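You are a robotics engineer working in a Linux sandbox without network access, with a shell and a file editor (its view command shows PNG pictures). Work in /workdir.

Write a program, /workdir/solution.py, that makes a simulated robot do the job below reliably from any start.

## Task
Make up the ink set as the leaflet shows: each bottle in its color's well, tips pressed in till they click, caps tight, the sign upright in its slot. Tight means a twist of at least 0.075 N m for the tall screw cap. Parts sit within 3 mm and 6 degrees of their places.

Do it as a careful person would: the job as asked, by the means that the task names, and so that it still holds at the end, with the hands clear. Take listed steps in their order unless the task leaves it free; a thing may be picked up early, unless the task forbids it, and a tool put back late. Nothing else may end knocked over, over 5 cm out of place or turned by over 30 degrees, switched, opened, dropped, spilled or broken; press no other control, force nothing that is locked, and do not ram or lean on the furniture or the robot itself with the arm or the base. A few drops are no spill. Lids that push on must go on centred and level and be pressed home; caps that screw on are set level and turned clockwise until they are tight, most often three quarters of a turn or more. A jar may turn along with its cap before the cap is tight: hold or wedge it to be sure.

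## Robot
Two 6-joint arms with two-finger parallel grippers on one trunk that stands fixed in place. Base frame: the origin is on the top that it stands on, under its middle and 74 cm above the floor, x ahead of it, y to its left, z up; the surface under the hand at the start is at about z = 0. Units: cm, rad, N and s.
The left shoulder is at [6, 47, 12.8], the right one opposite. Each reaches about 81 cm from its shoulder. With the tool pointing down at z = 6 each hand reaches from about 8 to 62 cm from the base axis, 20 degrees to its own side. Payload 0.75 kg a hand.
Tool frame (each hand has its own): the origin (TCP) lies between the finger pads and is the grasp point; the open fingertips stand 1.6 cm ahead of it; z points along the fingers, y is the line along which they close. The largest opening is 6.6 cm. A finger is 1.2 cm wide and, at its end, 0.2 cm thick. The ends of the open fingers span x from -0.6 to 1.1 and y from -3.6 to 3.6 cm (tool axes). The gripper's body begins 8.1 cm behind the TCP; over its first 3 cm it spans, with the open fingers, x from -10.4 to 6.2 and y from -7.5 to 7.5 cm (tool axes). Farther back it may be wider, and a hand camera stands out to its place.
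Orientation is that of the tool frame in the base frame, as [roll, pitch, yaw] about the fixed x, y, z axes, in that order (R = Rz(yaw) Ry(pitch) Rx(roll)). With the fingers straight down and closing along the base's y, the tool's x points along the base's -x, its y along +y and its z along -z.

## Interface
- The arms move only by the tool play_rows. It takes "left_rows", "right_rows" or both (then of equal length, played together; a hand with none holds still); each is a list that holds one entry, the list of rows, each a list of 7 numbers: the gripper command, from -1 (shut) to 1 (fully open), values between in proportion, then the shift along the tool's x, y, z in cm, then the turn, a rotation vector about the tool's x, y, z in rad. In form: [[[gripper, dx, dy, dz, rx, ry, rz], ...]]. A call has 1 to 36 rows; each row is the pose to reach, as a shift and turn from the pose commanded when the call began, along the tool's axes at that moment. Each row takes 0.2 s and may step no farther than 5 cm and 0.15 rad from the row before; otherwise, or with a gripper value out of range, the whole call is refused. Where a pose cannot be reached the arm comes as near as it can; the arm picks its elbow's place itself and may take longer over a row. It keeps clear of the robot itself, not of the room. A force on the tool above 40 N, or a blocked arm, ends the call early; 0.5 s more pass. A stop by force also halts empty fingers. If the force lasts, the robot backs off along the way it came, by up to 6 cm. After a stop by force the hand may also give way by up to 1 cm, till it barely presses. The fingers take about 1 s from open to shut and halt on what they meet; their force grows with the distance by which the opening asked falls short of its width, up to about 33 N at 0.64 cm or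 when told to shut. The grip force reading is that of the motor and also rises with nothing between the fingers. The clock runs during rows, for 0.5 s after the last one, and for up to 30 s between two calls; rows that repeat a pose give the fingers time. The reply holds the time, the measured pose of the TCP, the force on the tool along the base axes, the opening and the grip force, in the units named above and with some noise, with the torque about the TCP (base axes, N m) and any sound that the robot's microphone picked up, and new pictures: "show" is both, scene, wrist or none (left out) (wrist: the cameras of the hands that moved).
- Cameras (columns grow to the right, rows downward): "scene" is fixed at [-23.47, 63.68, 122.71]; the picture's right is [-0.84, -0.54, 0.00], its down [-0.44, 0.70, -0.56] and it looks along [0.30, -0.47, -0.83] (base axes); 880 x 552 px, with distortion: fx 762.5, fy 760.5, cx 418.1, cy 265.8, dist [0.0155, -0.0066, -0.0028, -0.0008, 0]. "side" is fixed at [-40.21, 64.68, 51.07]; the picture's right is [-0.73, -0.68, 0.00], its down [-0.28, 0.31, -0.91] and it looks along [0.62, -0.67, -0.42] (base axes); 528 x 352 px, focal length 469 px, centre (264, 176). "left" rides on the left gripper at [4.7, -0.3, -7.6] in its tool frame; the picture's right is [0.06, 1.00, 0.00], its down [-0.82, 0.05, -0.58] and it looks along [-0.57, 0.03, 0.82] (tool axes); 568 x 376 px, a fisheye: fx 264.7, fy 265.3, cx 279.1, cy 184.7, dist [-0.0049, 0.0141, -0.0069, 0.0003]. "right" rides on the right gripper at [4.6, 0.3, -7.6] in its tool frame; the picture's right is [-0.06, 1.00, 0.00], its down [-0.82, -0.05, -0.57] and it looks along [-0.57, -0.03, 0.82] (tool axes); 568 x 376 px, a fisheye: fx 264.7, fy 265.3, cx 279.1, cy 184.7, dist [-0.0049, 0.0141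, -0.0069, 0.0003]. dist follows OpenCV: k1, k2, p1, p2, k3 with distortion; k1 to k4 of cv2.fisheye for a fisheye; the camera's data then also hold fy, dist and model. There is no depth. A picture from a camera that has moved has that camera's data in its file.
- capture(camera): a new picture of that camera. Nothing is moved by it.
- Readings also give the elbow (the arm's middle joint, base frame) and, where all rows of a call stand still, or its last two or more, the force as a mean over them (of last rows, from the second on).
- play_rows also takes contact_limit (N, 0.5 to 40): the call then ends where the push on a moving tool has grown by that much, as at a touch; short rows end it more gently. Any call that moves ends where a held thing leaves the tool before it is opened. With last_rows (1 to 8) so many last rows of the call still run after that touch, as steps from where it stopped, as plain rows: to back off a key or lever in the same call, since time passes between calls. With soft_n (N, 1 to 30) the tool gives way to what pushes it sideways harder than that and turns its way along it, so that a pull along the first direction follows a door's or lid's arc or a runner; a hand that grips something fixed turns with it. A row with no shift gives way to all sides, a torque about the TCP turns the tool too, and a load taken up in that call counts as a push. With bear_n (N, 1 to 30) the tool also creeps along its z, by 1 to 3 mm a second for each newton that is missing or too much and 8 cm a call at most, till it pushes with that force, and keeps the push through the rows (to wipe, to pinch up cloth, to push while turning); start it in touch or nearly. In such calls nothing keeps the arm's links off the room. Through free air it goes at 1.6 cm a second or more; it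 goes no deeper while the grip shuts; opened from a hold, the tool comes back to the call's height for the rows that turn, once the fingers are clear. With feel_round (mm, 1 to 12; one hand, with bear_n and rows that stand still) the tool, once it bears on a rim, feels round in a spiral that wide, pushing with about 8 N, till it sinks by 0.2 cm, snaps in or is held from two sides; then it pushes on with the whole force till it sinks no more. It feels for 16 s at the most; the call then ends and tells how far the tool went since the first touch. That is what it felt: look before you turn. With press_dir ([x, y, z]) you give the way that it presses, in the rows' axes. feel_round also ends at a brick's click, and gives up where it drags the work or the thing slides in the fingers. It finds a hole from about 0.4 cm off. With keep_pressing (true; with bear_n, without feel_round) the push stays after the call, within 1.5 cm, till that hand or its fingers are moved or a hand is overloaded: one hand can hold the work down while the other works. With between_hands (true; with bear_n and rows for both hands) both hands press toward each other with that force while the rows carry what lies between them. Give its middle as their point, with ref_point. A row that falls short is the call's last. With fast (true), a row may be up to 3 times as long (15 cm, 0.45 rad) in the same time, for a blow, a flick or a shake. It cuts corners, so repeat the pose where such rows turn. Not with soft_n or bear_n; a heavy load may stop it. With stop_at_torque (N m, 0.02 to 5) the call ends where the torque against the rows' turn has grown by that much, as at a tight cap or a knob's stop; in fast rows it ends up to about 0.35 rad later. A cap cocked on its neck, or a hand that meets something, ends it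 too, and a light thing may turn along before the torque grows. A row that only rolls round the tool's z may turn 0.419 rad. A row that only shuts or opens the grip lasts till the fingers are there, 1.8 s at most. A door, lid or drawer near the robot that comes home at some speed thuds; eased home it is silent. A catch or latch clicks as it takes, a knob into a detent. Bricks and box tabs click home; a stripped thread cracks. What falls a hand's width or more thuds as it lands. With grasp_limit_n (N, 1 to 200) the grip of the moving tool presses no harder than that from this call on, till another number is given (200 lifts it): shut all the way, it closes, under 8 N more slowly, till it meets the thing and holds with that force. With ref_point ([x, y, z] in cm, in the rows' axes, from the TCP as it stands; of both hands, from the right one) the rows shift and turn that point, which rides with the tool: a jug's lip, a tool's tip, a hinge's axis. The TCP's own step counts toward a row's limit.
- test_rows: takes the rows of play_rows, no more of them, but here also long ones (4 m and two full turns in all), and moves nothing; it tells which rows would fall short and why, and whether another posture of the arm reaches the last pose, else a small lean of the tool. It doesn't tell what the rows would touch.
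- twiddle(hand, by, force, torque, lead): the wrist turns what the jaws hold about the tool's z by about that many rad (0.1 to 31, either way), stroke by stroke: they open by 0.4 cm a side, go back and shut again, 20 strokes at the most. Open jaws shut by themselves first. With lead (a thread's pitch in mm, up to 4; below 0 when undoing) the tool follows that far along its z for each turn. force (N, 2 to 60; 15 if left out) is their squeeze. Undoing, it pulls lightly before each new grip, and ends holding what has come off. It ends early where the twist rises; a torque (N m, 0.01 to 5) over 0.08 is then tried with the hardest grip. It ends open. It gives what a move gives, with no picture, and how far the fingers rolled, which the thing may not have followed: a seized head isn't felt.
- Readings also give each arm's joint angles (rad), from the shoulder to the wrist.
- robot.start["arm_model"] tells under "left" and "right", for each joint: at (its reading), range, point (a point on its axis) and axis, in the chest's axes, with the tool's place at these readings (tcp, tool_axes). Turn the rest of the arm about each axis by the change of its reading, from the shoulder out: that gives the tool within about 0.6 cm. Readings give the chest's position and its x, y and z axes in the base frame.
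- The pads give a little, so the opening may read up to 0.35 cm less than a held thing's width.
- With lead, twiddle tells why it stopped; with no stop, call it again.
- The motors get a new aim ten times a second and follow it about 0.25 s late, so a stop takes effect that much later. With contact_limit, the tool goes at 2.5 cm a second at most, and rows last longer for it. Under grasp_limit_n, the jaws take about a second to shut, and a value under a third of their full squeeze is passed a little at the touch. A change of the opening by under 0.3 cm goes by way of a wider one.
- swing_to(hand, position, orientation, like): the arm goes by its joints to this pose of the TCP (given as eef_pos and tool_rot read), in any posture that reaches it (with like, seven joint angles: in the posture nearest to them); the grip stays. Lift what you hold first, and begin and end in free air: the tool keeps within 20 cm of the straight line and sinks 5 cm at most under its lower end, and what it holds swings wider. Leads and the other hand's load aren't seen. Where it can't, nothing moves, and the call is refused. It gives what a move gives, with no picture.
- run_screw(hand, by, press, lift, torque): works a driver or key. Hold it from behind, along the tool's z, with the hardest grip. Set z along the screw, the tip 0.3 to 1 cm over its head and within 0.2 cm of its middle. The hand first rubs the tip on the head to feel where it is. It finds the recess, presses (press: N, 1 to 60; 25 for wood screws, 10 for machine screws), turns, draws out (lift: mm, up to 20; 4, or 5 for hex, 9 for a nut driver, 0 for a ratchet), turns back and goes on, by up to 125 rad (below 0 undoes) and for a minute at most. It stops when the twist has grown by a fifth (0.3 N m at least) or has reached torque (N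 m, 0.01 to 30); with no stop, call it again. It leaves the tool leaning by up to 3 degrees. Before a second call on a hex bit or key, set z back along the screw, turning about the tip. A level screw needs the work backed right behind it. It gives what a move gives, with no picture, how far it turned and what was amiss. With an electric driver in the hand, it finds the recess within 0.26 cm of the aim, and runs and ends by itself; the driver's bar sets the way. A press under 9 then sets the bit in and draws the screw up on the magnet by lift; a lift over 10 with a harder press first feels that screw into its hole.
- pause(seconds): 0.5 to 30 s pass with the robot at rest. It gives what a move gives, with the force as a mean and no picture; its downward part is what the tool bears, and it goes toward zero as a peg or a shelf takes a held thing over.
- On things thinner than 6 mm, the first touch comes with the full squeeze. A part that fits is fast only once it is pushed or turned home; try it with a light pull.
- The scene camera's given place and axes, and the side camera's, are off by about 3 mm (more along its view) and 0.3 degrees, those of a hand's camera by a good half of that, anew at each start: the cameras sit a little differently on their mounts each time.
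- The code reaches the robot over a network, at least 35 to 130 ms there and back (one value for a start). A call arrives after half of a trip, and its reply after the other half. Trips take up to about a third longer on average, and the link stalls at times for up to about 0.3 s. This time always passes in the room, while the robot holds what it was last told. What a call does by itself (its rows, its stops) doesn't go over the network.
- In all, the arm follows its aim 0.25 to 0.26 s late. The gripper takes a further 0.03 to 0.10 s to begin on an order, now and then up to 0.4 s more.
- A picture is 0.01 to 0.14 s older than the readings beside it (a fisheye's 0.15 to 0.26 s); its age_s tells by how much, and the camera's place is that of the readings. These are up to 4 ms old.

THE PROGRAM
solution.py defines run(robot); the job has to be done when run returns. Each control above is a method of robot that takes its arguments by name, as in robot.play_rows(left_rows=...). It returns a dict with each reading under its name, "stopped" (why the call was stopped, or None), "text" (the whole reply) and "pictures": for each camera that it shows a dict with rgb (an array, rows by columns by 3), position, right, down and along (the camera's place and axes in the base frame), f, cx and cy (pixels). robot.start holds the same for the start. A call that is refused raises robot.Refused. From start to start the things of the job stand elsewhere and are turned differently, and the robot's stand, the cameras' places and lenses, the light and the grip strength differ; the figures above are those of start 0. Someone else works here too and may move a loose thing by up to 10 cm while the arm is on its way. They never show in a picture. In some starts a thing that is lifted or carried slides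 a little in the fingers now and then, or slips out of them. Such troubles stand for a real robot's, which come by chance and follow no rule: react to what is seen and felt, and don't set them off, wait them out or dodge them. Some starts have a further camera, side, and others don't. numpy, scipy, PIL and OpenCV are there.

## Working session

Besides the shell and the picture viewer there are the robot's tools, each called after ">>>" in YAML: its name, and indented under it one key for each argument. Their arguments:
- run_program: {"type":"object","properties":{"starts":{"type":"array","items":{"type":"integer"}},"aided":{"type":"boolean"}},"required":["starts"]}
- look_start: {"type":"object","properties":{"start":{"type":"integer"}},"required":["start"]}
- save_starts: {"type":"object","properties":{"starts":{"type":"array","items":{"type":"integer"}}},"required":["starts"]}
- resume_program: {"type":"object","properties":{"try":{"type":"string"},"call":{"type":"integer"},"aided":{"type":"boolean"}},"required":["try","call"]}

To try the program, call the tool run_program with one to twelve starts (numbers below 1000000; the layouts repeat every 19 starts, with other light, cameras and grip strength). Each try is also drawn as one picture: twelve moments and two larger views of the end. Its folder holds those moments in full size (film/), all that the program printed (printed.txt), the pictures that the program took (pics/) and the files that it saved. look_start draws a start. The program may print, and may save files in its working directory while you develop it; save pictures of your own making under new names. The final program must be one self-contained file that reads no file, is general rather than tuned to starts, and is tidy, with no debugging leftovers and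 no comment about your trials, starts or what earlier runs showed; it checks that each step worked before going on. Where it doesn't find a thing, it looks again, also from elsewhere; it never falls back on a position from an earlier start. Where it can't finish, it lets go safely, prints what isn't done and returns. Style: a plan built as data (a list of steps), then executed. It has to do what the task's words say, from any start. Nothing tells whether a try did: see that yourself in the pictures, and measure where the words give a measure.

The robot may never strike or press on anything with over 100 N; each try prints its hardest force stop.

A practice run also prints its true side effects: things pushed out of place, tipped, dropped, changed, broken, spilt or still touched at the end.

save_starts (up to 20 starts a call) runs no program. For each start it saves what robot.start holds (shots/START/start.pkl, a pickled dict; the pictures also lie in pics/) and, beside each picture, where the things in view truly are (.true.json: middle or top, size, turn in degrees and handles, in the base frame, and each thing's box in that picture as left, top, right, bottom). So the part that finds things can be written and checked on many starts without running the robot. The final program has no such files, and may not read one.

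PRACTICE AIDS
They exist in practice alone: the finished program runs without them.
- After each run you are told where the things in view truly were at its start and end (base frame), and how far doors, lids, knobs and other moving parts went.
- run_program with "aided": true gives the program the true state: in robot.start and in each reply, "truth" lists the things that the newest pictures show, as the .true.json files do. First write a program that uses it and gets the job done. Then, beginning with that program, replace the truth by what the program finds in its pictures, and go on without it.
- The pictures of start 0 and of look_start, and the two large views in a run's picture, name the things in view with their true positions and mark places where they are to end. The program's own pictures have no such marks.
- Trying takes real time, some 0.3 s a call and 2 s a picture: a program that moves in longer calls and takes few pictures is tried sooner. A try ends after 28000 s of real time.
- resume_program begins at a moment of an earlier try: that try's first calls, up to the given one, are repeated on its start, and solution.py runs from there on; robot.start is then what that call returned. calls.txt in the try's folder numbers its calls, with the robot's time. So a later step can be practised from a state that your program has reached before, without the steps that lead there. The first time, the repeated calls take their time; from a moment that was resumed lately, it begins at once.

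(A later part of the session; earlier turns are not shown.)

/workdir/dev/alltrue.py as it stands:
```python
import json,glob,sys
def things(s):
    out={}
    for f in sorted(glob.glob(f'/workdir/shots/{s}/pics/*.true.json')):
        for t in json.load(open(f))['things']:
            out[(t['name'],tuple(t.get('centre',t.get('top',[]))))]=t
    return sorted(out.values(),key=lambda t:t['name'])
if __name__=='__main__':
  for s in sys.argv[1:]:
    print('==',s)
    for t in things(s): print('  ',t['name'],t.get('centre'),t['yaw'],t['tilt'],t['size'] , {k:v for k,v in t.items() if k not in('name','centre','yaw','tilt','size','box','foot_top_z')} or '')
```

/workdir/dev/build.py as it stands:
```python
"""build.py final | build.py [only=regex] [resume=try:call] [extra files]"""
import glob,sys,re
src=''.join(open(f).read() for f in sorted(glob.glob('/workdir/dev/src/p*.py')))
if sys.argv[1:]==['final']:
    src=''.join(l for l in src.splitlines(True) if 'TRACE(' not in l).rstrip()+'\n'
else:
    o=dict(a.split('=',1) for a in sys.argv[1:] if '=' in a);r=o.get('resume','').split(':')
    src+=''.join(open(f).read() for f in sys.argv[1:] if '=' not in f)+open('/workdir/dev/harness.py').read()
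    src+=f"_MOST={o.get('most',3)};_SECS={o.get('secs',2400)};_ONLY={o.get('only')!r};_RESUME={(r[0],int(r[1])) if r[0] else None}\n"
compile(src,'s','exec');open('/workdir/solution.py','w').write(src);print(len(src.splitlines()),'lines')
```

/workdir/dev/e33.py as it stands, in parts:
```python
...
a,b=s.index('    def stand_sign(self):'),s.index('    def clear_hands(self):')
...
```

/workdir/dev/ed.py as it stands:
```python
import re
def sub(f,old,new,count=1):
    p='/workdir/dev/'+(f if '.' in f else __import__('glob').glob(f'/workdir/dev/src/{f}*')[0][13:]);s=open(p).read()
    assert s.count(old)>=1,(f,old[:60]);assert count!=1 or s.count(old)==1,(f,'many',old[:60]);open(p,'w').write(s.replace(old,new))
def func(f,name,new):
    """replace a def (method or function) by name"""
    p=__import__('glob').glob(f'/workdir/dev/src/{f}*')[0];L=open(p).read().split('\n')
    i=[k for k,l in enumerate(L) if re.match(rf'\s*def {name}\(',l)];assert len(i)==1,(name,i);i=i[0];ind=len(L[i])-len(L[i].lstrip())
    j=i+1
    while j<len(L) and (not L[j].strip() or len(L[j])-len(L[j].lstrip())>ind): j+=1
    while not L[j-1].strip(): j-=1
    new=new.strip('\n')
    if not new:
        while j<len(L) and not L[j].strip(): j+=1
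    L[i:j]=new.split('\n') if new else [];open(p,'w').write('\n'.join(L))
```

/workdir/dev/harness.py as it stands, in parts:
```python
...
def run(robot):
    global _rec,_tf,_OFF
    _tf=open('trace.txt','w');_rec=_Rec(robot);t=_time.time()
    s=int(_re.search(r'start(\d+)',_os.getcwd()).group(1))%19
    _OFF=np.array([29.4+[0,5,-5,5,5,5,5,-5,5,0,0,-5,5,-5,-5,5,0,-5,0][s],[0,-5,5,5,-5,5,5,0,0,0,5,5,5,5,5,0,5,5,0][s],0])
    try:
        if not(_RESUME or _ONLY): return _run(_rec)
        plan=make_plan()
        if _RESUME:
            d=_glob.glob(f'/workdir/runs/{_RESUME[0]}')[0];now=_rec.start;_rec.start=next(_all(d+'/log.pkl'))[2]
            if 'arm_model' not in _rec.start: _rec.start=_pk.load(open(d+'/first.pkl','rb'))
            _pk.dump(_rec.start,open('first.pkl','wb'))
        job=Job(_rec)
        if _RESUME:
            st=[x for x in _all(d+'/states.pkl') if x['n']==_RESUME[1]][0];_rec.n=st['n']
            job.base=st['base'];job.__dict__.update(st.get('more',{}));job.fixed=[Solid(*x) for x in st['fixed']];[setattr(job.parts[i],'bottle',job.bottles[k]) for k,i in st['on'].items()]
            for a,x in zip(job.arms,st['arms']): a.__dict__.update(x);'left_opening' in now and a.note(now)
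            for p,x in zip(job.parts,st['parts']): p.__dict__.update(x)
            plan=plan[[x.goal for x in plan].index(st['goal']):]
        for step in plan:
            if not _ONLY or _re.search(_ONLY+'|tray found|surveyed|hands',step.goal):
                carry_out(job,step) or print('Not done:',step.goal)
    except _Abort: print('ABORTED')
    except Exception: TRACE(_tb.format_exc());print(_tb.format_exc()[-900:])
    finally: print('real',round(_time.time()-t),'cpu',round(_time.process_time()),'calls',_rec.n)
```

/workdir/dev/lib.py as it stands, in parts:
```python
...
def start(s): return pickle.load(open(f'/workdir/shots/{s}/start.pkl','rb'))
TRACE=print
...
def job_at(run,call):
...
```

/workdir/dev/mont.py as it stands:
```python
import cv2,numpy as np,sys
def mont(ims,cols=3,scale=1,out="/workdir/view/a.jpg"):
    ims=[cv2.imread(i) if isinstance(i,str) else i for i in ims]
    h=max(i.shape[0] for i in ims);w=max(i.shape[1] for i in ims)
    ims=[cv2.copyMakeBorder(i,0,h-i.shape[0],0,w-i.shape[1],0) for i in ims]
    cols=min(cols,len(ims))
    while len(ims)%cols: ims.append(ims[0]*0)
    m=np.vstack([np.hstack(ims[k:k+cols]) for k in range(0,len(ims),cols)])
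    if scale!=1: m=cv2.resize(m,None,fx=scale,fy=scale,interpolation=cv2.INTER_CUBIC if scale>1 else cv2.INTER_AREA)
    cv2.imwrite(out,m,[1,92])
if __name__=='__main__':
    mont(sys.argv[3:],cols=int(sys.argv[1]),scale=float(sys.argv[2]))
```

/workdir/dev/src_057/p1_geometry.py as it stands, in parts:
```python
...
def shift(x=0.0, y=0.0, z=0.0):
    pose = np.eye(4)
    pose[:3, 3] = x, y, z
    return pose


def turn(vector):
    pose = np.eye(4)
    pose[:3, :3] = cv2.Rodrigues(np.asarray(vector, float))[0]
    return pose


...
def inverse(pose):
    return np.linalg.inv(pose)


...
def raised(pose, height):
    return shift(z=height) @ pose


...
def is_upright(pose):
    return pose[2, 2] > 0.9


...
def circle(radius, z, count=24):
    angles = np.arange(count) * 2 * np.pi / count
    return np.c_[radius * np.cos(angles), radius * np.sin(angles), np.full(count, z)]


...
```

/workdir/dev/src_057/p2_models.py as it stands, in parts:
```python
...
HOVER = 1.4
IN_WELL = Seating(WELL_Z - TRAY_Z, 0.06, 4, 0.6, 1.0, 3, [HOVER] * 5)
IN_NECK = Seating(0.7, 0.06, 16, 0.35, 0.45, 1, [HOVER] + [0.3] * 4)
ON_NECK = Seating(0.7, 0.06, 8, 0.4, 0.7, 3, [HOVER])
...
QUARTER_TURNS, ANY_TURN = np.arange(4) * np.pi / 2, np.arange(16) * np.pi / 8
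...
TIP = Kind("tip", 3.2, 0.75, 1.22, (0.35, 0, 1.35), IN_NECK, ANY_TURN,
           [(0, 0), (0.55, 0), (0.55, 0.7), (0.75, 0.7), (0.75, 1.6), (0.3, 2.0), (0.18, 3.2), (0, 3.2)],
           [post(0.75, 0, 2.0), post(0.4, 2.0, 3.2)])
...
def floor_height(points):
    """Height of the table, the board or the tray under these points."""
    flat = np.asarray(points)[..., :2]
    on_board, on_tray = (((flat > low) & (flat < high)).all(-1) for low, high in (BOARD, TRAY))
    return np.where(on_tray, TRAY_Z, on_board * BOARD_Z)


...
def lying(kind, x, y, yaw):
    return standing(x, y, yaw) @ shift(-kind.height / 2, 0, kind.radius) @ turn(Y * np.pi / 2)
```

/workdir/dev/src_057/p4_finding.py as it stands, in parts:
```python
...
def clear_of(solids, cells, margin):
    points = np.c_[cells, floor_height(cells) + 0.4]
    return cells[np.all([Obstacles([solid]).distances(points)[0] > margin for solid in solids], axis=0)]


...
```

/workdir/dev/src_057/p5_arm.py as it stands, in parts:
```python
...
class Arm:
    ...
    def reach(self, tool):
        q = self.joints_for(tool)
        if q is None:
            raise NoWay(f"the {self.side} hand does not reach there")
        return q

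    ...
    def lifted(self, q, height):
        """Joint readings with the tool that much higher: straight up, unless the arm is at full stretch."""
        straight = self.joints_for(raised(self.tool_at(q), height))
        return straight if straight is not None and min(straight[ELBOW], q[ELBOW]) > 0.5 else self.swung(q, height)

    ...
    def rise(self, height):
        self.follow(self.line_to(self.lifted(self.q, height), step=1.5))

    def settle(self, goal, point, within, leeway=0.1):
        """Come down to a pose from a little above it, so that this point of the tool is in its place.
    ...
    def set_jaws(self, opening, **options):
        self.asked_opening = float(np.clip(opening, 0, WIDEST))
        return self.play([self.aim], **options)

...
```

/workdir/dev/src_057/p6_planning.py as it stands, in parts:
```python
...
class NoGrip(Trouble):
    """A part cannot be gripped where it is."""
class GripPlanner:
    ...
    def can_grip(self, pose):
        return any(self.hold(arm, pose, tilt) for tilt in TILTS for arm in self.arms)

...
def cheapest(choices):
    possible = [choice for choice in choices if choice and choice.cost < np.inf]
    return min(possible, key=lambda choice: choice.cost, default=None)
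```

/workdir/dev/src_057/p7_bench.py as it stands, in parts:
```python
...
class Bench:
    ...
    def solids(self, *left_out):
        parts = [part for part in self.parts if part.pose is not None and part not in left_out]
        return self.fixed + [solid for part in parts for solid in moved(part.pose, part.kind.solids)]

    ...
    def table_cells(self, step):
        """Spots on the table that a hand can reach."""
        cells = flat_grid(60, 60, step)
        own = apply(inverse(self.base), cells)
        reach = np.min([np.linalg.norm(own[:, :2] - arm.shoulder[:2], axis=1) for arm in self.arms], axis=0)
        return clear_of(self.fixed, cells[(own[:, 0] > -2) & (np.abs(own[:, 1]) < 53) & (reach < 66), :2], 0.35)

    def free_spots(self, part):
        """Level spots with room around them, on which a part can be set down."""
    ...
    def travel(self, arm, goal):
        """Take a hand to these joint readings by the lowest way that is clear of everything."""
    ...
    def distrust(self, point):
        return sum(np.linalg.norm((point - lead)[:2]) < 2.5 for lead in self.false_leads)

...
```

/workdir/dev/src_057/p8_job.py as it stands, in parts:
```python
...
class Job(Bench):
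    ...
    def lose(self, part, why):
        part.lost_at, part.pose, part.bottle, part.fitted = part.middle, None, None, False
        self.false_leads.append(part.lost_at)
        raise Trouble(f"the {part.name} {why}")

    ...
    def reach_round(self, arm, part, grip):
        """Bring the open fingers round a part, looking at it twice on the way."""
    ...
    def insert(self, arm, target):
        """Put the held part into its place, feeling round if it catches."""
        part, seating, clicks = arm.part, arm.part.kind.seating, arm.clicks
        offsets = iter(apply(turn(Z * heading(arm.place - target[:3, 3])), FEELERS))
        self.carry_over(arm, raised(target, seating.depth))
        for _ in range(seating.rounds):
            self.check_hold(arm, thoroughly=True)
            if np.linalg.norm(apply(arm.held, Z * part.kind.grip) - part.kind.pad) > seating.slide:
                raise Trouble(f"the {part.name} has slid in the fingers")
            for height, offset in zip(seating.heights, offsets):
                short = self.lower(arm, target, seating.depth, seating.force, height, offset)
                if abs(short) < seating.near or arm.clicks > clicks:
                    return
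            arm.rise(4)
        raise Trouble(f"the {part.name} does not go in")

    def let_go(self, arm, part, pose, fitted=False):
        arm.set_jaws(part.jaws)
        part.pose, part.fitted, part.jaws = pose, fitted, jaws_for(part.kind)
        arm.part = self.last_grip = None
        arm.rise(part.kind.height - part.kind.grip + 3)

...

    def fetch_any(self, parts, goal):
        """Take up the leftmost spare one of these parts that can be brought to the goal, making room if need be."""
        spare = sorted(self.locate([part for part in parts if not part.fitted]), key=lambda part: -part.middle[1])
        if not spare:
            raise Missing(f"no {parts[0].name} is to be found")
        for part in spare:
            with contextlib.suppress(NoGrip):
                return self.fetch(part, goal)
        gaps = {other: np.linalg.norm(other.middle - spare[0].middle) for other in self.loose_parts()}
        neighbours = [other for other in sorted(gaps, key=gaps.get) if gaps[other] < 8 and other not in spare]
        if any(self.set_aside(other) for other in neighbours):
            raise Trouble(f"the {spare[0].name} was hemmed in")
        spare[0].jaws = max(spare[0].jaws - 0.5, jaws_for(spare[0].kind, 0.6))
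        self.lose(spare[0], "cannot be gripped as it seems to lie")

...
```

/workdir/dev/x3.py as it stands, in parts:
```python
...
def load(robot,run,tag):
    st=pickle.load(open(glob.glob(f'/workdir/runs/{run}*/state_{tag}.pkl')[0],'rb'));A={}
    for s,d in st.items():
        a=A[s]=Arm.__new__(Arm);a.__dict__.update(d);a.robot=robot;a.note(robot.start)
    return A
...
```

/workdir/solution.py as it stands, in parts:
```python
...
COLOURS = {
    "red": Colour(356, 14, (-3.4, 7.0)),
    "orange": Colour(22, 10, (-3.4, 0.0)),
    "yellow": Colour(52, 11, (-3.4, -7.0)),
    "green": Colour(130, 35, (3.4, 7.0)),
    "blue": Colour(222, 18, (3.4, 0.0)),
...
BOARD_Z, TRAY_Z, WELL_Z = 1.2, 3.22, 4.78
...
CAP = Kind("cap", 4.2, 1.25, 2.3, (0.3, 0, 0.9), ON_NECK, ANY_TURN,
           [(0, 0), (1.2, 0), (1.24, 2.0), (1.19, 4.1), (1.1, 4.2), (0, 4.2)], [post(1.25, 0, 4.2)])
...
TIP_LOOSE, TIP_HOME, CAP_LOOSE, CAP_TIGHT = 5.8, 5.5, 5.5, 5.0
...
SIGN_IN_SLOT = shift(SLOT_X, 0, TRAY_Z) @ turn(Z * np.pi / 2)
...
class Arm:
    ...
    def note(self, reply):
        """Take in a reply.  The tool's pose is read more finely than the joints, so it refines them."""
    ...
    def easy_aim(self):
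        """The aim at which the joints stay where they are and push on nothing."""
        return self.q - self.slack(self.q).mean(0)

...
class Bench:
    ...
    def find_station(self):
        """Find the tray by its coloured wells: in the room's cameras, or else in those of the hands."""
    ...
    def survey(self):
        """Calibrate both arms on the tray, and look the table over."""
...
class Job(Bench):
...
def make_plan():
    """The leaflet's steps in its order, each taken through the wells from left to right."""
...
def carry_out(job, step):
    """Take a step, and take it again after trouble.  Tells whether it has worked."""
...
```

```bash
cd /workdir/runs/057_start54891; ls; ls pics | wc -l; sed -n '400,404p' calls.txt | cut -c1-300; grep -n -i "snap" calls.txt | cut -c1-120 | head; ls pics | sed -n '300,304p'; grep -n "def " /workdir/dev/lib.py
```

```text
calls.txt
film
film.png
pics
printed.txt
solution.py
804
400 688.0 s play_rows
401 688.8 s play_rows
402 689.8 s play_rows
403 691.4 s play_rows
404 695.1 s play_rows
1274_left.png
1276_left.json
1276_left.png
1280_left.json
1280_left.png
7:def start(s): return pickle.load(open(f'/workdir/shots/{s}/start.pkl','rb'))
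9:def log(run):
14:def rect(v,origin,u,w,ur,wr,res,grid=1,gain=1.):
20:def draw(v,items,zoom=4,size=110,gain=1.,centre=None):
31:def scatter(x,y,c=None,title='',xr=None,yr=None,size=(420,300),line=False):
35:    def ticks(r):
43:def _all(f):
49:def pics(run):
51:def make_part(name):
56:def kept(run,tag=None,name='',calls=None):
66:def label(im,t): cv2.putText(im,str(t),(4,14),0,.5,(0,255,255),1);return im
67:def raw(run,*calls): return [label(np.ascontiguousarray(pics(run)[c]['rgb'][...,::-1]),c) for c in calls]
70:def offset(run):
73:def quiet():
76:def loud():
79:def bench_of(run,upto=10**9):
102:def part_for(name): return make_part(name.replace('square ','').replace('dropper ','').replace('tall screw ',''))
103:def cached_bench(run):
118:def job_at(run,call):
```

```bash
cd /workdir/runs; grep -h "PICK tip" 04[1-9]*/trace.txt 05[0-6]*/trace.txt | grep "8.7" | sed -E 's/.*tilt (-?[0-9]+).*/\1/' | sort -n | uniq -c | tr '\n' ' '; for f in $(grep -lE "PICK tip \w+ tilt -?(2[0-9]|3[0-9]) .*8\.7" 03[6-9]*/trace.txt 04*/trace.txt 052*/trace.txt); do echo $f; grep -E -A70 "PICK tip \w+ tilt -?(2[0-9]|3[0-9]) .*8\.7" $f | grep -E "PICK|LOWERED|snap" | head -3 | sed -E 's/ +/ /g' | cut -c1-120; done
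```

```text
     10 -38       3 -30       3 -15       5 -7      98 0      55 7      35 15      13 23       3 30       1 97 036_start109/trace.txt
[344 591s] PICK tip left tilt -30 cost 2.69 [13.93 6.97 2.82] U -> [-3.42 7. 8.72] U
[365 628s] ! play_rows {'heard': 'snap'}
[365 628s] LOWERED tip [-0.02 0.04 0. ] [-5.74 2.28 -0.45 0.72 2.09 1.6 ]
036_start111/trace.txt
[269 454s] PICK tip right tilt 23 cost 2.78 [ 3.44 -14.54 2.8 ] U -> [-3.37 6.99 8.72] U
[295 490s] ! play_rows {'heard': 'snap'}
[295 490s] LOWERED tip [-0.01 -0.04 0. ] [-1.16 -4.5 -1.42 -1.36 0.08 -0.28]
036_start112/trace.txt
[259 486s] PICK tip right tilt 23 cost 2.7 [ 12.58 -12.76 2.81] U -> [-3.42 7.04 8.72] U
[283 522s] ! play_rows {'heard': 'snap'}
[283 522s] LOWERED tip [-0.01 -0.04 0. ] [-1.01 -2.53 -0.39 -0.91 0.04 -0.09]
036_start120/trace.txt
[329 485s] PICK tip right tilt 30 cost 3.05 [ -0.77 -16.33 2.81] U -> [-3.34 7.03 8.72] U
[352 516s] ! play_rows {'heard': 'snap'}
[352 516s] LOWERED tip [-0.02 -0.04 0. ] [-2.56 -7.33 0.03 -2.15 0.49 0.39]
036_start123/trace.txt
[349 528s] PICK tip right tilt -38 cost 3.12 [ 4.68 -36.33 0.75] L -> [ 3.46 -7. 8.72] U
[369 558s] ! play_rows {'heard': 'snap'}
[369 558s] LOWERED tip [-0.02 -0.03 0. ] [ 0.16 -4.11 0.77 -1.57 -0.57 1.29]
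038_start10/trace.txt
[494 1464s] PICK tip left tilt -38 cost 3.49 [-6. 20. 1.95] L -> [3.39 0.05 8.72] U
[517 1494s] ! play_rows {'heard': 'snap'}
[517 1494s] LOWERED tip [-0.02 0.03 0. ] [-0.15 1.1 1.2 1.56 -1.09 -0.67]
038_start12/trace.txt
[408 1124s] PICK tip left tilt -38 cost 3.17 [-10. 18. 1.95] L -> [-3.37 6.95 8.72] U
[428 1150s] ! play_rows {'heard': 'snap'}
[428 1150s] LOWERED tip [-0.02 0.03 0. ] [-4.72 1.6 -0.28 -0.39 2.04 1.05]
038_start2/trace.txt
[570 1432s] PICK tip right tilt -38 cost 3.54 [-20.28 -30.77 0.77] L -> [-3.36 0.06 8.72] U
[592 1478s] ! play_rows {'heard': 'snap'}
[592 1478s] LOWERED tip [-0.01 -0.04 0. ] [ 0.61 -5.97 -0.47 -1.73 -1.84 1.58]
038_start7/trace.txt
[472 1308s] PICK tip right tilt -38 cost 3.31 [ 4. -20. 1.95] L -> [-3.39 6.99 8.72] U
[494 1339s] ! play_rows {'heard': 'snap'}
[494 1339s] LOWERED tip [-0.01 -0.04 0. ] [ 1.24 -4.17 1.7 -1.25 -1.28 0.73]
041_start114/trace.txt
[343 570s] PICK tip right tilt -38 cost 3.3 [ 20. -40. 0.75] L -> [ 3.39 -7.03 8.72] U
[376 612s] LOWERED tip [-0.02 -0.03 0. ] [ 0.67 -1.6 -0.94 -1.25 -0.41 0.56]
041_start115/trace.txt
[392 624s] PICK tip right tilt -38 cost 3.12 [ 11.15 -36.3 0.75] L -> [-3.36 -7.02 8.72] U
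[413 653s] ! play_rows {'heard': 'snap'}
[413 653s] LOWERED tip [-0.02 -0.03 0. ] [-4.35 0.29 2.47 0.76 1.91 -0.99]
041_start116/trace.txt
[391 613s] PICK tip right tilt -38 cost 3.49 [-20.04 -30.75 0.74] L -> [ 3.46 -7.01 8.72] U
[411 649s] ! play_rows {'heard': 'snap'}
[411 649s] LOWERED tip [-0.02 -0.04 0. ] [-5.17 -1.59 -0.43 0.61 2.89 -2. ]
041_start117/trace.txt
[335 574s] PICK tip right tilt 23 cost 2.72 [ 3.35 -21.31 2.81] U -> [ 3.42 -0.03 8.72] U
[357 605s] ! play_rows {'heard': 'snap'}
[357 605s] LOWERED tip [-0.02 -0.03 0. ] [-0.54 -1.66 0.25 -0.9 0.01 -0.06]
041_start119/trace.txt
[302 486s] PICK tip right tilt 23 cost 2.69 [ 9.41 -18. 2.81] U -> [ 3.43 -0.02 8.71] U
[326 518s] ! play_rows {'heard': 'snap'}
[326 518s] LOWERED tip [-0.02 -0.03 0. ] [-1.28 -1.37 -0.16 -1.04 0.15 0.14]
041_start122/trace.txt
[217 376s] PICK tip right tilt -30 cost 3.39 [16.11 -7.11 2.82] U -> [3.45 7.01 8.72] U
[245 425s] ! play_rows {'heard': 'snap'}
[245 425s] LOWERED tip [-0.02 -0.03 0. ] [-2.52 -2.48 -0.09 -0.62 0.57 -0.25]
041_start125/trace.txt
[368 590s] PICK tip right tilt 23 cost 2.65 [ 16.03 -15.02 2.79] U -> [-3.42 6.99 8.72] U
[390 620s] ! play_rows {'heard': 'snap'}
[390 620s] LOWERED tip [-0.01 -0.04 0. ] [-0.77 -3.72 -0.17 -0.88 0.82 0.01]
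041_start126/trace.txt
[378 559s] PICK tip right tilt 30 cost 3.03 [ 13.01 -18.13 2.81] U -> [-3.36 7.01 8.72] U
[400 591s] ! play_rows {'heard': 'snap'}
[400 591s] LOWERED tip [-0.02 -0.04 0. ] [-1.77 -3.58 -0.49 -0.56 0.6 -0.44]
044_start128/trace.txt
[298 519s] PICK tip left tilt -30 cost 2.7 [14.05 6.83 2.82] U -> [-3.42 7.04 8.72] U
[330 573s] ! play_rows {'heard': 'snap'}
[330 573s] LOWERED tip [-0.02 0.04 0. ] [-5.63 0.91 -0.95 1.35 2.36 1.62]
044_start130/trace.txt
[269 485s] PICK tip right tilt 23 cost 2.79 [ 3.44 -14.64 2.8 ] U -> [-3.39 7. 8.72] U
[295 526s] ! play_rows {'heard': 'snap'}
[295 526s] LOWERED tip [-0.01 -0.04 0. ] [-0.58 -2. -0.31 -0.89 0.97 -0.14]
044_start131/trace.txt
[321 571s] PICK tip right tilt 23 cost 2.7 [ 12.57 -12.79 2.8 ] U -> [-3.4 7.05 8.72] U
[345 609s] ! play_rows {'heard': 'snap'}
[345 609s] LOWERED tip [-0.01 -0.04 0. ] [-0.91 -1.65 1.04 -0.36 0.96 -0.16]
044_start133/trace.txt
[429 767s] PICK tip right tilt -38 cost 3.83 [ 22. -34. 0.75] L -> [ 3.4 -7.01 8.72] U
[461 820s] ! play_rows {'heard': 'snap'}
[461 820s] LOWERED tip [-0.02 -0.03 0. ] [ 0.28 -4.23 1.6 -2. -0.74 1.41]
044_start135/trace.txt
[432 747s] PICK tip right tilt -38 cost 3.49 [-20.11 -30.71 0.73] L -> [ 3.38 -7. 8.72] U
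[454 791s] ! play_rows {'heard': 'snap'}
[454 791s] LOWERED tip [-0.02 -0.04 0. ] [-2.99 -1.15 -0.02 0.27 2.9 -1.69]
044_start144/trace.txt
[294 664s] PICK tip right tilt 23 cost 2.66 [ 15.99 -15.53 2.79] U -> [-3.37 6.97 8.72] U
[324 709s] ! play_rows {'heard': 'snap'}
[324 709s] LOWERED tip [-0.01 -0.04 0. ] [-1.08 -2.72 -0.34 -1.02 0.74 -0.34]
044_start145/trace.txt
[248 478s] PICK tip right tilt 30 cost 3.04 [ 13.02 -17.99 2.79] U -> [-3.37 6.99 8.72] U
[276 519s] ! play_rows {'heard': 'snap'}
[276 519s] LOWERED tip [-0.02 -0.04 0. ] [-1.16 -2.4 -1.74 -1.21 0.25 0.01]
052_start38017/trace.txt
[366 640s] PICK tip right tilt 23 cost 2.7 [ 12.56 -12.75 2.79] U -> [-3.36 7.02 8.72] U
[397 685s] ! play_rows {'heard': 'snap'}
[397 685s] LOWERED tip [-0.01 -0.04 0. ] [-1.09 -3.21 -0.76 -0.66 1.07 -0.39]
052_start448336/trace.txt
[314 585s] PICK tip right tilt 30 cost 3.04 [ 13.05 -18.01 2.8 ] U -> [-3.39 7.01 8.72] U
[341 626s] ! play_rows {'heard': 'snap'}
[341 626s] LOWERED tip [-0.02 -0.04 0. ] [-0.5 -3.13 0.08 -1.14 0.35 -0.05]
052_start581686/trace.txt
[407 723s] PICK tip right tilt -38 cost 3.12 [ 11.16 -36.41 0.71] L -> [-3.38 -7.01 8.71] U
[426 750s] ! play_rows {'heard': 'snap'}
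[426 750s] LOWERED tip [-0.02 -0.03 0. ] [-7.93 -0.98 1.51 0.72 2.26 -1.32]
052_start661900/trace.txt
[264 514s] PICK tip right tilt 23 cost 2.78 [ 3.52 -14.58 2.79] U -> [-3.38 7.03 8.72] U
[290 555s] ! play_rows {'heard': 'snap'}
[290 555s] LOWERED tip [-0.01 -0.04 0. ] [-0.84 -1.38 -0.6 -1.19 0.21 -0.12]
052_start777518/trace.txt
[416 761s] PICK tip right tilt -38 cost 4.33 [ 22. -32. 0.75] L -> [ 3.41 -6.99 8.72] U
[449 814s] LOWERED tip [-0.02 -0.03 0. ] [ 0.3 -3.43 2.7 -2.22 -1.22 2.24]
052_start923205/trace.txt
[293 582s] PICK tip left tilt -30 cost 2.69 [13.91 6.97 2.82] U -> [-3.42 7.02 8.72] U
[316 628s] ! play_rows {'heard': 'snap'}
[316 628s] LOWERED tip [-0.02 0.04 0. ] [-6.44 2.58 -0.48 0.84 2.38 1.27]
052_start925558/trace.txt
[254 519s] PICK tip right tilt 23 cost 2.65 [ 15.99 -14.95 2.8 ] U -> [-3.39 6.95 8.73] U
[280 559s] ! play_rows {'heard': 'snap'}
[280 559s] LOWERED tip [-0.01 -0.04 0. ] [-1.23 -2.3 0.11 -0.9 1.38 -0.43]
```

```bash
cd /workdir/runs/057_start54891; ls pics | grep png | awk -F_ '$1+0>=425 && $1+0<=560' | sort -n | tr '\n' ' '; cat pics/$(ls pics | grep right.json | awk -F_ '$1+0>=450' | sort -n | head -1) | tr -d ' \n' | cut -c1-400; cd /workdir/dev; cat > t53.py <<'EOF'
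import cv2,glob,numpy as np,os,sys
d='/workdir/runs/057_start54891/pics/'
fs=sorted([f for f in os.listdir(d) if f.endswith('png') and int(sys.argv[1])<=int(f.split('_')[0])<=int(sys.argv[2]) and ('right' in f or 'left' in f)],key=lambda f:int(f.split('_')[0]))[:16]
ims=[]
for f in fs:
    im=cv2.imread(d+f)[70:330,130:430];im=cv2.resize(im,None,fx=1.25,fy=1.25);cv2.putText(im,f,(4,14),0,.5,(0,255,255),1);ims.append(im)
while len(ims)%4: ims.append(ims[0]*0)
cv2.imwrite('/workdir/view/a.jpg',np.vstack([np.hstack(ims[i:i+4]) for i in range(0,len(ims),4)]))
EOF
python t53.py 440 560
```

```text
426_right.png 428_left.png 432_right.png 446_right.png 448_right.png 455_right.png 457_left.png 461_right.png 472_right.png 474_right.png 480_right.png 482_right.png 493_right.png 495_right.png 511_right.png 514_left.png 517_right.png 527_right.png 537_right.png 547_right.png 559_right.png {"position":[24.91,-5.42,23.59],"right":[-0.9211,0.3847,-0.0592],"down":[0.2638,0.7287,0.6321],"along":[0.2864,0.5666,-0.7726],"f":264.7,"cx":279.1,"cy":184.7,"fy":265.3,"dist":[-0.0049,0.0141,-0.0069,0.0003],"model":"fisheye","age_s":0.212}
```

View /workdir/view/a.jpg

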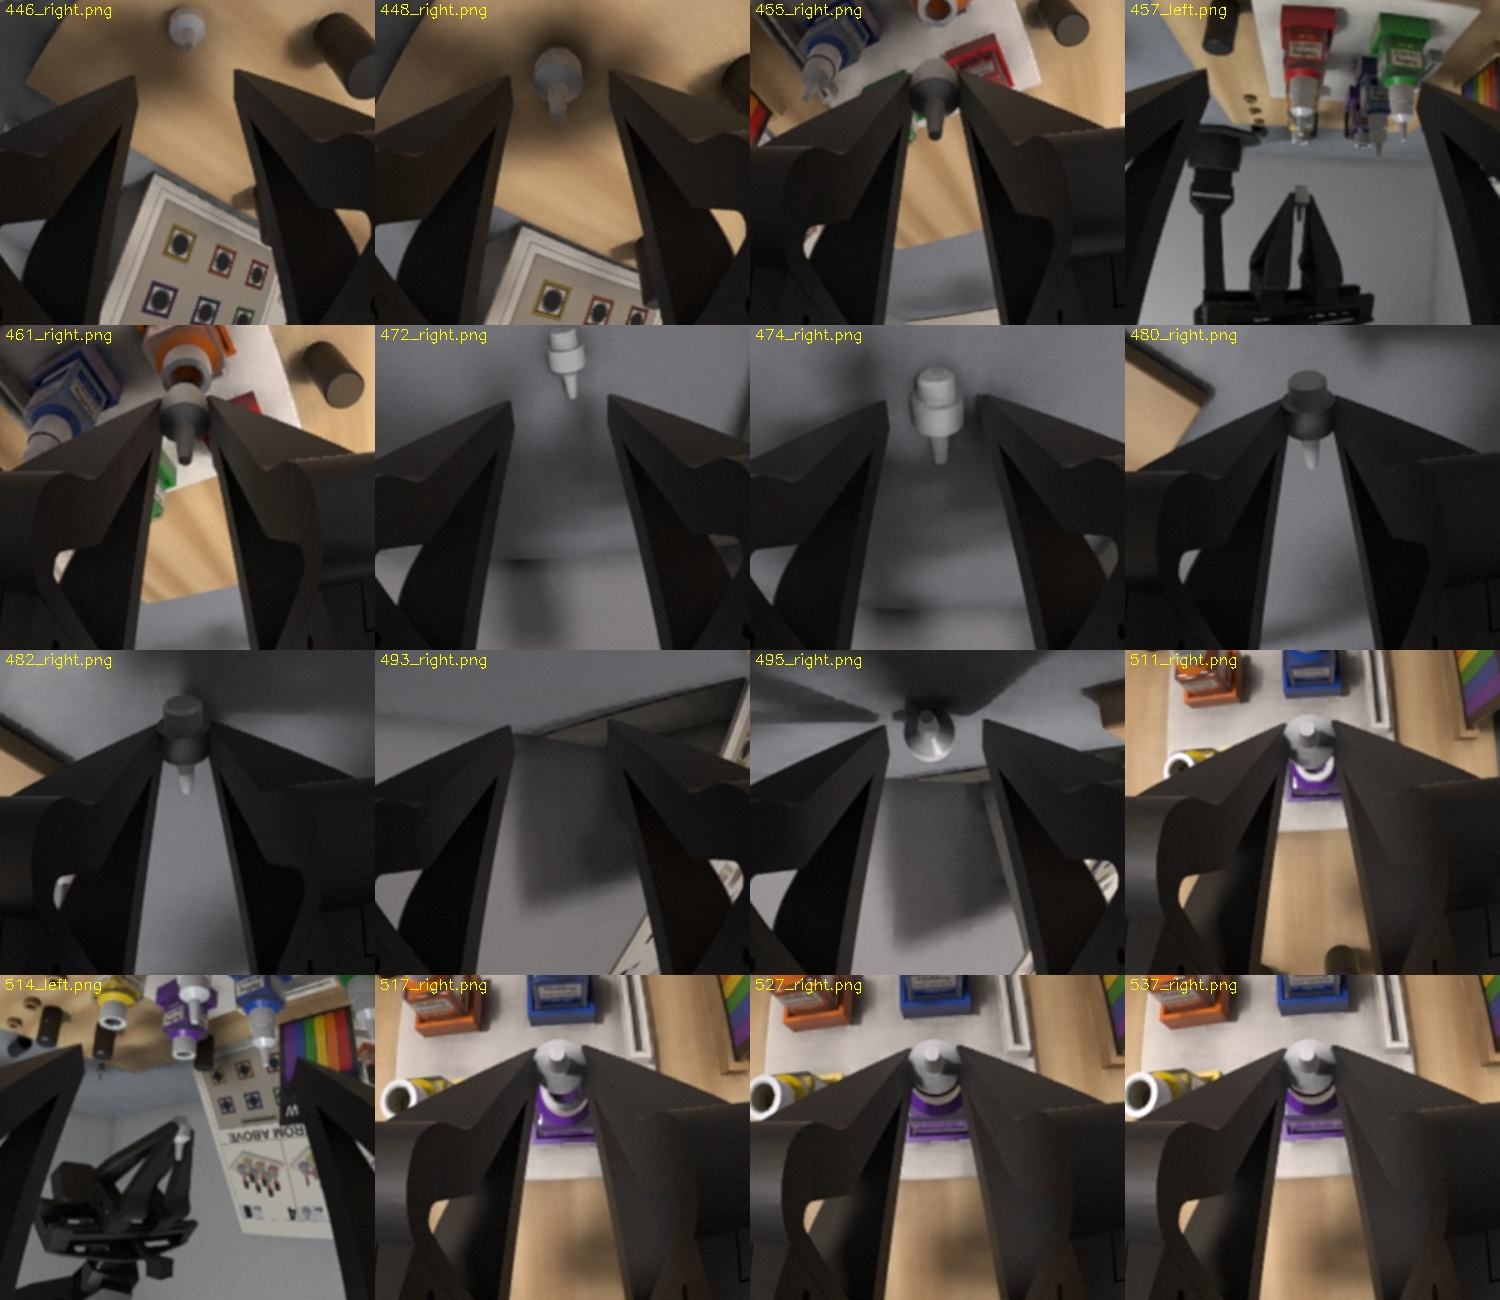

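```bash
cd /workdir/dev; cat > e39.py <<'EOF'
from ed import *
sub('p8','''                    return
            arm.rise(4)
''','''                    return
            if part.kind is TIP and 0 < short < seating.depth + 0.4:
                return  # it sticks in the neck, and has to be pressed home from above
            arm.rise(4)
''')
sub('p2','[HOVER] + [0.3] * 4','[HOVER, 0.3, 0.3]')
EOF
python e39.py; cat > t54.py <<'EOF'
import cv2,glob,numpy as np,os,sys
d='/workdir/runs/057_start459829/pics/'
fs=sorted([f for f in os.listdir(d) if f.endswith('png') and 780<=int(f.split('_')[0])<=930 and ('right' in f)],key=lambda f:int(f.split('_')[0]))
print(fs)
sc=sorted([f for f in os.listdir(d) if f.endswith('scene.png')],key=lambda f:int(f.split('_')[0]))[-1]
ims=[cv2.imread(d+f) for f in fs[-5:-2]]+[cv2.resize(cv2.imread(d+sc),(568,376))]
cv2.imwrite('/workdir/view/a.jpg',np.vstack([np.hstack(ims[i:i+2]) for i in range(0,len(ims),2)]))
EOF
python t54.py; sed -n 116,130p lib.py; grep STEP ../runs/052_start319970/trace.txt | tail -3
```

```text
['798_right.png', '800_right.png', '811_right.png', '813_right.png', '815_right.png', '826_right.png', '828_right.png', '830_right.png', '832_right.png', '834_right.png', '836_right.png', '839_right.png', '850_right.png', '852_right.png', '854_right.png', '856_right.png', '858_right.png', '867_right.png', '869_right.png', '877_right.png', '879_right.png', '889_right.png', '891_right.png', '893_right.png', '895_right.png', '898_right.png', '909_right.png', '911_right.png', '913_right.png', '915_right.png', '917_right.png', '930_right.png']
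SURVEYS=sorted(x.split('/')[-1] for x in glob.glob('/workdir/runs/02[01]_*'))
every=_all
def job_at(run,call):
    quiet()
    class Rb: start=next(_all(f'/workdir/runs/{run}/log.pkl'))[2]
    job=Job(Rb);st=[x for x in _all(f'/workdir/runs/{run}/states.pkl') if x['n']<=call][-1]
    job.base=st['base'];job.fixed=[Solid(*x) for x in st['fixed']];job.__dict__.update(st.get('more',{}))
    for a,x in zip(job.arms,st['arms']): a.__dict__.update(x)
    for p,x in zip(job.parts,st['parts']): p.__dict__.update(x)
    job.n=st['n'];return job
[1300 2066s] STEP yellow cap tight cpu 193
[1352 2155s] STEP sign in its slot cpu 196
[1402 2261s] STEP hands clear cpu 207
```

View /workdir/view/a.jpg

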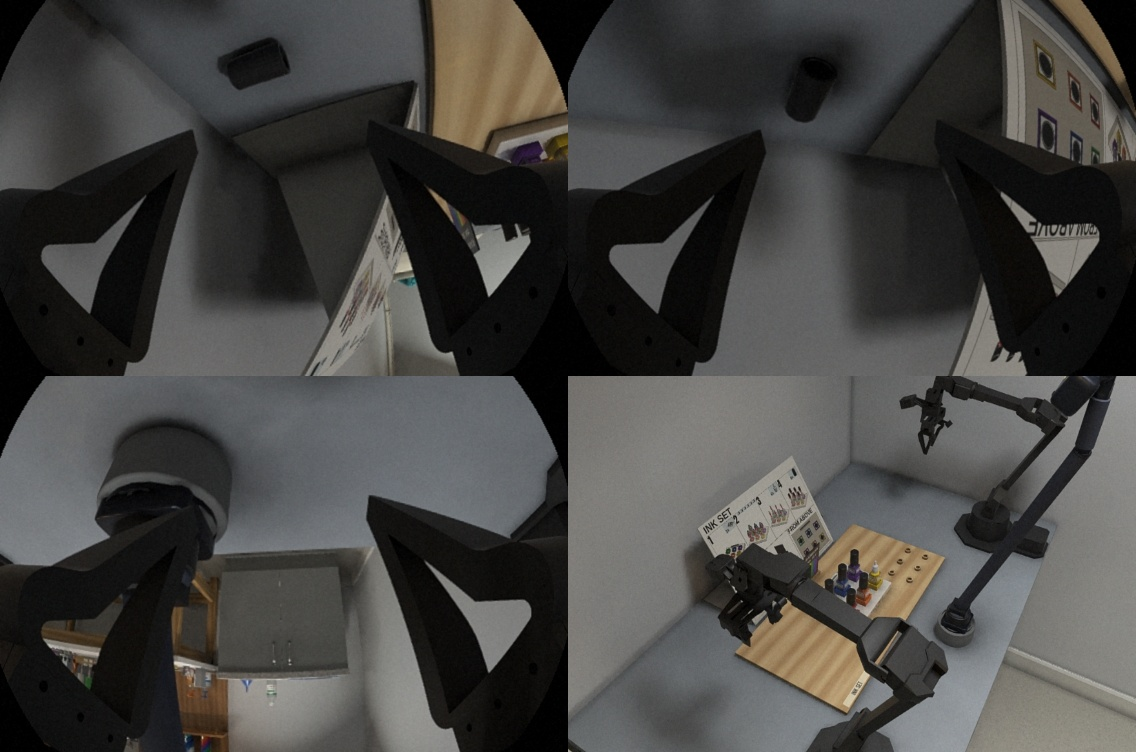

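```bash
cd /workdir/dev; cat > e40.py <<'EOF'
from ed import *
sub('p8','''    def fetch_any(self, parts, goal):''','''    def slanting_move(self, part):
        """A move to a free spot with the fingers aslant over a lying part, and how far they have to open for it."""
        planner = GripPlanner(self.arms, part, self.solids(part), self.setbacks)
        targets = [lying(part.kind, *spot, yaw) for spot in self.free_spots(part)[:3] for yaw in ANY_TURN[::2]]
        for angle in (0.35, -0.35, 0.7, -0.7):
            planner.jaws = 2 * (part.kind.radius + abs(np.sin(angle))) / np.cos(angle) + 1.2
            askew = shift(*part.middle) @ turn(Z * angle) @ shift(*-part.middle) @ part.pose
            move = cheapest(planner.move(askew, target, np.pi) for target in targets)
            if move:
                return move, planner.jaws
        raise NoGrip(f"there is no room to grip the {part.name}")

    def pull_out(self, part):
        """Take a lying part out of a corner, however it comes between the fingers."""
        move, part.jaws = self.slanting_move(part)
        arm, tool = move.arm, move.source @ move.grip
        TRACE("PULL", part.name, arm.side, part.jaws, tool[:3, 2], move.target[:3, 3])
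        self.last_grip = arm, arm.reach(tool)
        self.reach_round(arm, part, inverse(part.pose) @ tool)
        arm.set_jaws(0)
        TRACE("closed", part.name, arm.opening)
        arm.part, arm.held, arm.gripped = part, inverse(move.grip), inverse(move.grip)
        self.taken_from = inverse(self.board) @ move.source
        arm.rise(2)
        self.travel(arm, arm.lifted(arm.reach(move.target @ move.grip), 2))
        arm.settle(raised(move.target, 0.1) @ move.grip, part.kind.pad, 0.4)
        self.let_go(arm, part, move.target)
        self.lose(part, "had to be pulled out of a corner")

    def fetch_any(self, parts, goal):''')
sub('p8','''        spare[0].jaws = max(''','''        if self.distrust(spare[0].middle) and not is_upright(spare[0].pose):
            with contextlib.suppress(NoGrip):
                self.pull_out(spare[0])
        spare[0].jaws = max(''')
EOF
python e40.py; python build.py; cat > t55.py <<'EOF'
from lib import *
import time,sys
from multiprocessing import Pool
job=job_at('052_start319970',1300)
for p in job.parts:
    if p.pose is not None and not p.fitted and p is not job.sign: p.pose=None
def test(a):
    k,x,y,yaw=a
    part={'cap':job.caps[0],'tip':job.tips[0],'bottle':job.bottles['red']}[k];old=part.pose
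    part.pose=lying(part.kind,x,y,yaw)
    try:
        if GripPlanner(job.arms,part,job.solids(part)).can_grip(part.pose): return 'ok'
        m,j=job.slanting_move(part);return f'slant {j:.1f} {np.round((m.source@m.grip)[:3,2],2)} {np.round(m.target[:2,3])}'
    except NoGrip: return 'none'
    finally: part.pose=old
t=time.time()
for yaw in (-94,86,-4): print(yaw,test(('cap',30.8,-28.4,np.radians(yaw))),round(time.time()-t))
rng=np.random.default_rng(0);cells=clear_of(job.solids(),job.table_cells(1),2.6)
cells=cells[np.ptp(floor_height(cells[:,None]+circle(2.3,0,8)[:,:2]),axis=1)==0]
A=[(k,*cells[rng.integers(len(cells))],rng.uniform(0,6.28)) for k in ('cap','tip') for i in range(150)]
with Pool(8) as P: R=P.map(test,A)
import collections;print(collections.Counter((a[0],r.split()[0]) for a,r in zip(A,R)),round(time.time()-t))
print('none',[(a[0],int(a[1]),int(a[2]),int(np.degrees(a[3]))%180) for a,r in zip(A,R) if r=='none'])
print('slant',[(a[0],int(a[1]),int(a[2]),int(np.degrees(a[3]))%180) for a,r in zip(A,R) if r[0]=='s'])
EOF
nproc; timeout 200 python t55.py
```

```text
2049 lines
2
-94 slant 6.2 [ 0.35  0.36 -0.87] [ 12. -24.] 1
86 slant 6.2 [ 0.42  0.44 -0.79] [ 12. -28.] 2
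-4 slant 4.6 [ 0.35 -0.16 -0.92] [ 12. -28.] 2
Counter({('tip', 'ok'): 138, ('cap', 'ok'): 137, ('cap', 'slant'): 10, ('tip', 'slant'): 10, ('cap', 'none'): 3, ('tip', 'none'): 2}) 13
none [('cap', -11, -54, 98), ('cap', 33, 28, 65), ('cap', 32, -24, 115), ('tip', -11, -45, 114), ('tip', 33, 26, 130)]
slant [('cap', 32, 33, 54), ('cap', -7, -58, 81), ('cap', 30, 28, 92), ('cap', 29, -24, 82), ('cap', -30, 27, 5), ('cap', -22, -4, 93), ('cap', 31, -39, 18), ('cap', 31, -41, 89), ('cap', -8, -48, 139), ('cap', 32, 27, 169), ('tip', 15, 8, 175), ('tip', 33, 25, 174), ('tip', 32, -40, 91), ('tip', 28, 26, 171), ('tip', -10, 0, 66), ('tip', -9, -49, 88), ('tip', 30, 33, 72), ('tip', 33, -58, 1), ('tip', 33, -35, 118), ('tip', 32, 43, 100)]
```

>>> save_starts:
  starts: [459829]

```text
shots/459829: start.pkl, pics/000_scene.true.json, pics/000_right.true.json, pics/000_left.true.json, pics/000_side.true.json
```

```bash
cd /workdir/dev; cat > x_corner.py <<'EOF'

def run(robot):
    import pickle
    now=robot.start;robot.start=pickle.load(open('/workdir/shots/459829/start.pkl','rb'))
    job=Job(robot)
    for a in job.arms:
        a.note(now);a.aim=a.easy_aim()
        a.note(robot.swing_to(hand=a.side,position=list(now[a.side+'_eef_pos']),orientation=list(now[a.side+'_tool_rot']),like=list(now[a.side+'_joint angles'])))
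        b=Arm(robot,a.side);b.note(now);a.aim=b.q
    job.find_station();job.sign.pose,job.sign.fitted=SIGN_IN_SLOT,True
    caps=iter(job.caps)
    for (n,b),t in zip(job.bottles.items(),job.tips):
        b.pose,b.fitted=shift(*COLOURS[n].well,TRAY_Z),True
        t.pose,t.fitted=raised(b.pose,TIP_HOME),True
        if n!='yellow':
            c=next(caps);c.pose,c.fitted=raised(b.pose,CAP_TIGHT),True
    c=next(caps);c.pose=lying(CAP,30.8,-28.4,np.radians(-94))
    job.survey();c.lost_at,c.pose=c.middle,None
    for step in make_plan():
        if step.goal in('yellow cap tight','hands clear'): carry_out(job,step)
EOF
python build.py most=5 secs=600 x_corner.py; cd /tmp/x_start1 && python /workdir/solution.py; ls /workdir/shots/459829
```

```text
2069 lines
pics
start.pkl
```

>>> resume_program:
  try: "057_start459829"
  call: 975
  aided: true

```text
start 459829: the program ran to its end; ended at 2200 s after 35 calls; force stops 0; side effects: none; picture: runs/059_start459829/film.png
truly, at the start (base frame, cm): square red bottle middle [43.7, 40.8, 3.1], turned -115.0 degrees; square orange bottle middle [21.0, -9.6, 4.3], turned -93.0 degrees; square yellow bottle middle [33.1, 29.4, 4.3], turned 32.0 degrees; square green bottle middle [34.2, 34.6, 4.3], turned -85.0 degrees; square blue bottle middle [20.1, 19.6, 4.3], turned 116.0 degrees; square purple bottle middle [14.8, 30.1, 4.3], turned 134.0 degrees; rainbow sign middle [43.7, 5.0, 7.5], turned -90.0 degrees; dropper tip middle [8.6, 12.8, 1.6], turned 29.0 degrees; tall screw cap middle [47.9, -29.6, 1.2], turned -157.0 degrees; dropper tip middle [14.3, 7.6, 2.8], turned 51.0 degrees; tall screw cap middle [26.6, -14.3, 3.3], turned 103.0 degrees; dropper tip middle [15.2, 1.4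, 2.8], turned -9.0 degrees; tall screw cap middle [50.5, -22.8, 1.2], turned -94.0 degrees; dropper tip middle [21.7, -31.3, 1.6], turned 72.0 degrees; tall screw cap middle [39.5, -23.1, 3.3], turned 86.0 degrees; dropper tip middle [45.9, -15.0, 2.8], turned 82.0 degrees
truly, at the end (base frame, cm): square red bottle middle [26.0, 12.0, 6.3], turned 178.0 degrees; square orange bottle middle [26.0, 5.0, 6.3], turned -92.0 degrees; square yellow bottle middle [26.0, -2.1, 6.3], turned 0.0 degrees; square green bottle middle [32.8, 12.0, 6.3], turned -92.0 degrees; square blue bottle middle [32.8, 4.9, 6.3], turned 90.0 degrees; square purple bottle middle [32.8, -2.0, 6.3], turned -92.0 degrees; rainbow sign middle [37.0, 4.9, 9.5], turned -90.0 degrees; tall screw cap middle [32.8, -2.0, 10.3], turned -132.0 degrees; tall screw cap middle [26.0, 12.0, 10.3], turned 170.0 degrees; tall screw cap middle [60.2, -23.4, 1.2], turned -94.0 degrees; dropper tip middle [26.0, -2.1, 10.3], turned 94.0 degrees; tall screw cap middle [26.0, 5.0, 10.3], turned 105.0 degrees; tall screw cap middle [32.8, 12.0, 10.3], turned -123.0 degrees; tall screw cap middle [32.8, 4.9, 10.3], turned 98.0 degrees
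ABORTED
real 138 cpu 12 calls 35
```

```bash
cd /workdir/dev; W=130 ./tr 058_start459829 0 900 | grep -E "STEP|PICK|PULL|closed|confirm|LOWERED|TWISTED|TROUBLE|BLOCK|!" | head -40
```

```text
awk: fatal: cannot open file `/workdir/runs/058_start459829/trace.txt' for reading: No such file or directory
```

```bash
cd /workdir/dev; W=130 ./tr 059_start459829 0 900 | tail -5; sed -i 's/    global _rec,_tf,_OFF$/    global _rec,_tf,_OFF,_T0;_T0=_time.time()/' harness.py; grep -c "_T0=_time.time()" harness.py; python build.py most=5 secs=420 x_corner.py; cd /tmp/x_start1 && python /workdir/solution.py
```

```text
[26 2183s] travel right 0 0 1.9 [0.96 -0.33 2.05 -0.07 1.4 -1.94]
[28 2186s] travel right 0 0 1.9 [0.65 -0.12 1.85 -0.07 1.39 0.74]
[30 2192s] travel right 0 0 1.9 [0.3 0.09 1.6 -0.07 1.43 -1.11]
[32 2196s] travel right 0 0 1.9 [0.1 -0.45 1.9 0. 1.6 0.]
[35 2200s] STEP yellow cap tight cpu 12
2
2069 lines
```

>>> resume_program:
  try: "057_start459829"
  call: 975
  aided: true

```text
start 459829: the program ran to its end; ended at 2385 s after 133 calls; force stops 0; side effects: none; picture: runs/060_start459829/film.png
truly, at the start (base frame, cm): square red bottle middle [43.7, 40.8, 3.1], turned -115.0 degrees; square orange bottle middle [21.0, -9.6, 4.3], turned -93.0 degrees; square yellow bottle middle [33.1, 29.4, 4.3], turned 32.0 degrees; square green bottle middle [34.2, 34.6, 4.3], turned -85.0 degrees; square blue bottle middle [20.1, 19.6, 4.3], turned 116.0 degrees; square purple bottle middle [14.8, 30.1, 4.3], turned 134.0 degrees; rainbow sign middle [43.7, 5.0, 7.5], turned -90.0 degrees; dropper tip middle [8.6, 12.8, 1.6], turned 29.0 degrees; tall screw cap middle [47.9, -29.6, 1.2], turned -157.0 degrees; dropper tip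 middle [14.3, 7.6, 2.8], turned 51.0 degrees; tall screw cap middle [26.6, -14.3, 3.3], turned 103.0 degrees; dropper tip middle [15.2, 1.4, 2.8], turned -9.0 degrees; tall screw cap middle [50.5, -22.8, 1.2], turned -94.0 degrees; dropper tip middle [21.7, -31.3, 1.6], turned 72.0 degrees; tall screw cap middle [39.5, -23.1, 3.3], turned 86.0 degrees; dropper tip middle [45.9, -15.0, 2.8], turned 82.0 degrees
truly, at the end (base frame, cm): square red bottle middle [26.0, 12.0, 6.3], turned 178.0 degrees; square orange bottle middle [26.0, 5.0, 6.3], turned -92.0 degrees; square yellow bottle middle [26.0, -2.0, 6.3], turned -1.0 degrees; square green bottle middle [32.8, 12.0, 6.3], turned -92.0 degrees; square blue bottle middle [32.8, 4.9, 6.3], turned 90.0 degrees; square purple bottle middle [32.8, -2.0, 6.3], turned -92.0 degrees; rainbow sign middle [37.0, 4.9, 9.5], turned -90.0 degrees; tall screw cap middle [32.8, -2.0, 10.3], turned -132.0 degrees; tall screw cap middle [26.0, 12.0, 10.3], turned 170.0 degrees; tall screw cap middle [26.0, -2.0, 10.3], turned -68.0 degrees; dropper tip middle [26.0, -2.0, 10.3], turned 93.0 degrees; tall screw cap middle [26.0, 5.0, 10.3], turned 105.0 degrees; tall screw cap middle [32.8, 12.0, 10.3], turned -123.0 degrees; tall screw cap middle [32.8, 4.9, 10.3], turned 98.0 degrees; ink stand middle [30.1, 5.0, 3.0], turned -90.0 degrees; ink parts board middle [30.0, 5.0, 1.3], turned -90.0 degrees
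yellow cap tight: the cap cannot be gripped as it seems to lie
yellow cap tight: the cap had to be pulled out of a corner
ABORTED
real 531 cpu 20 calls 133
```

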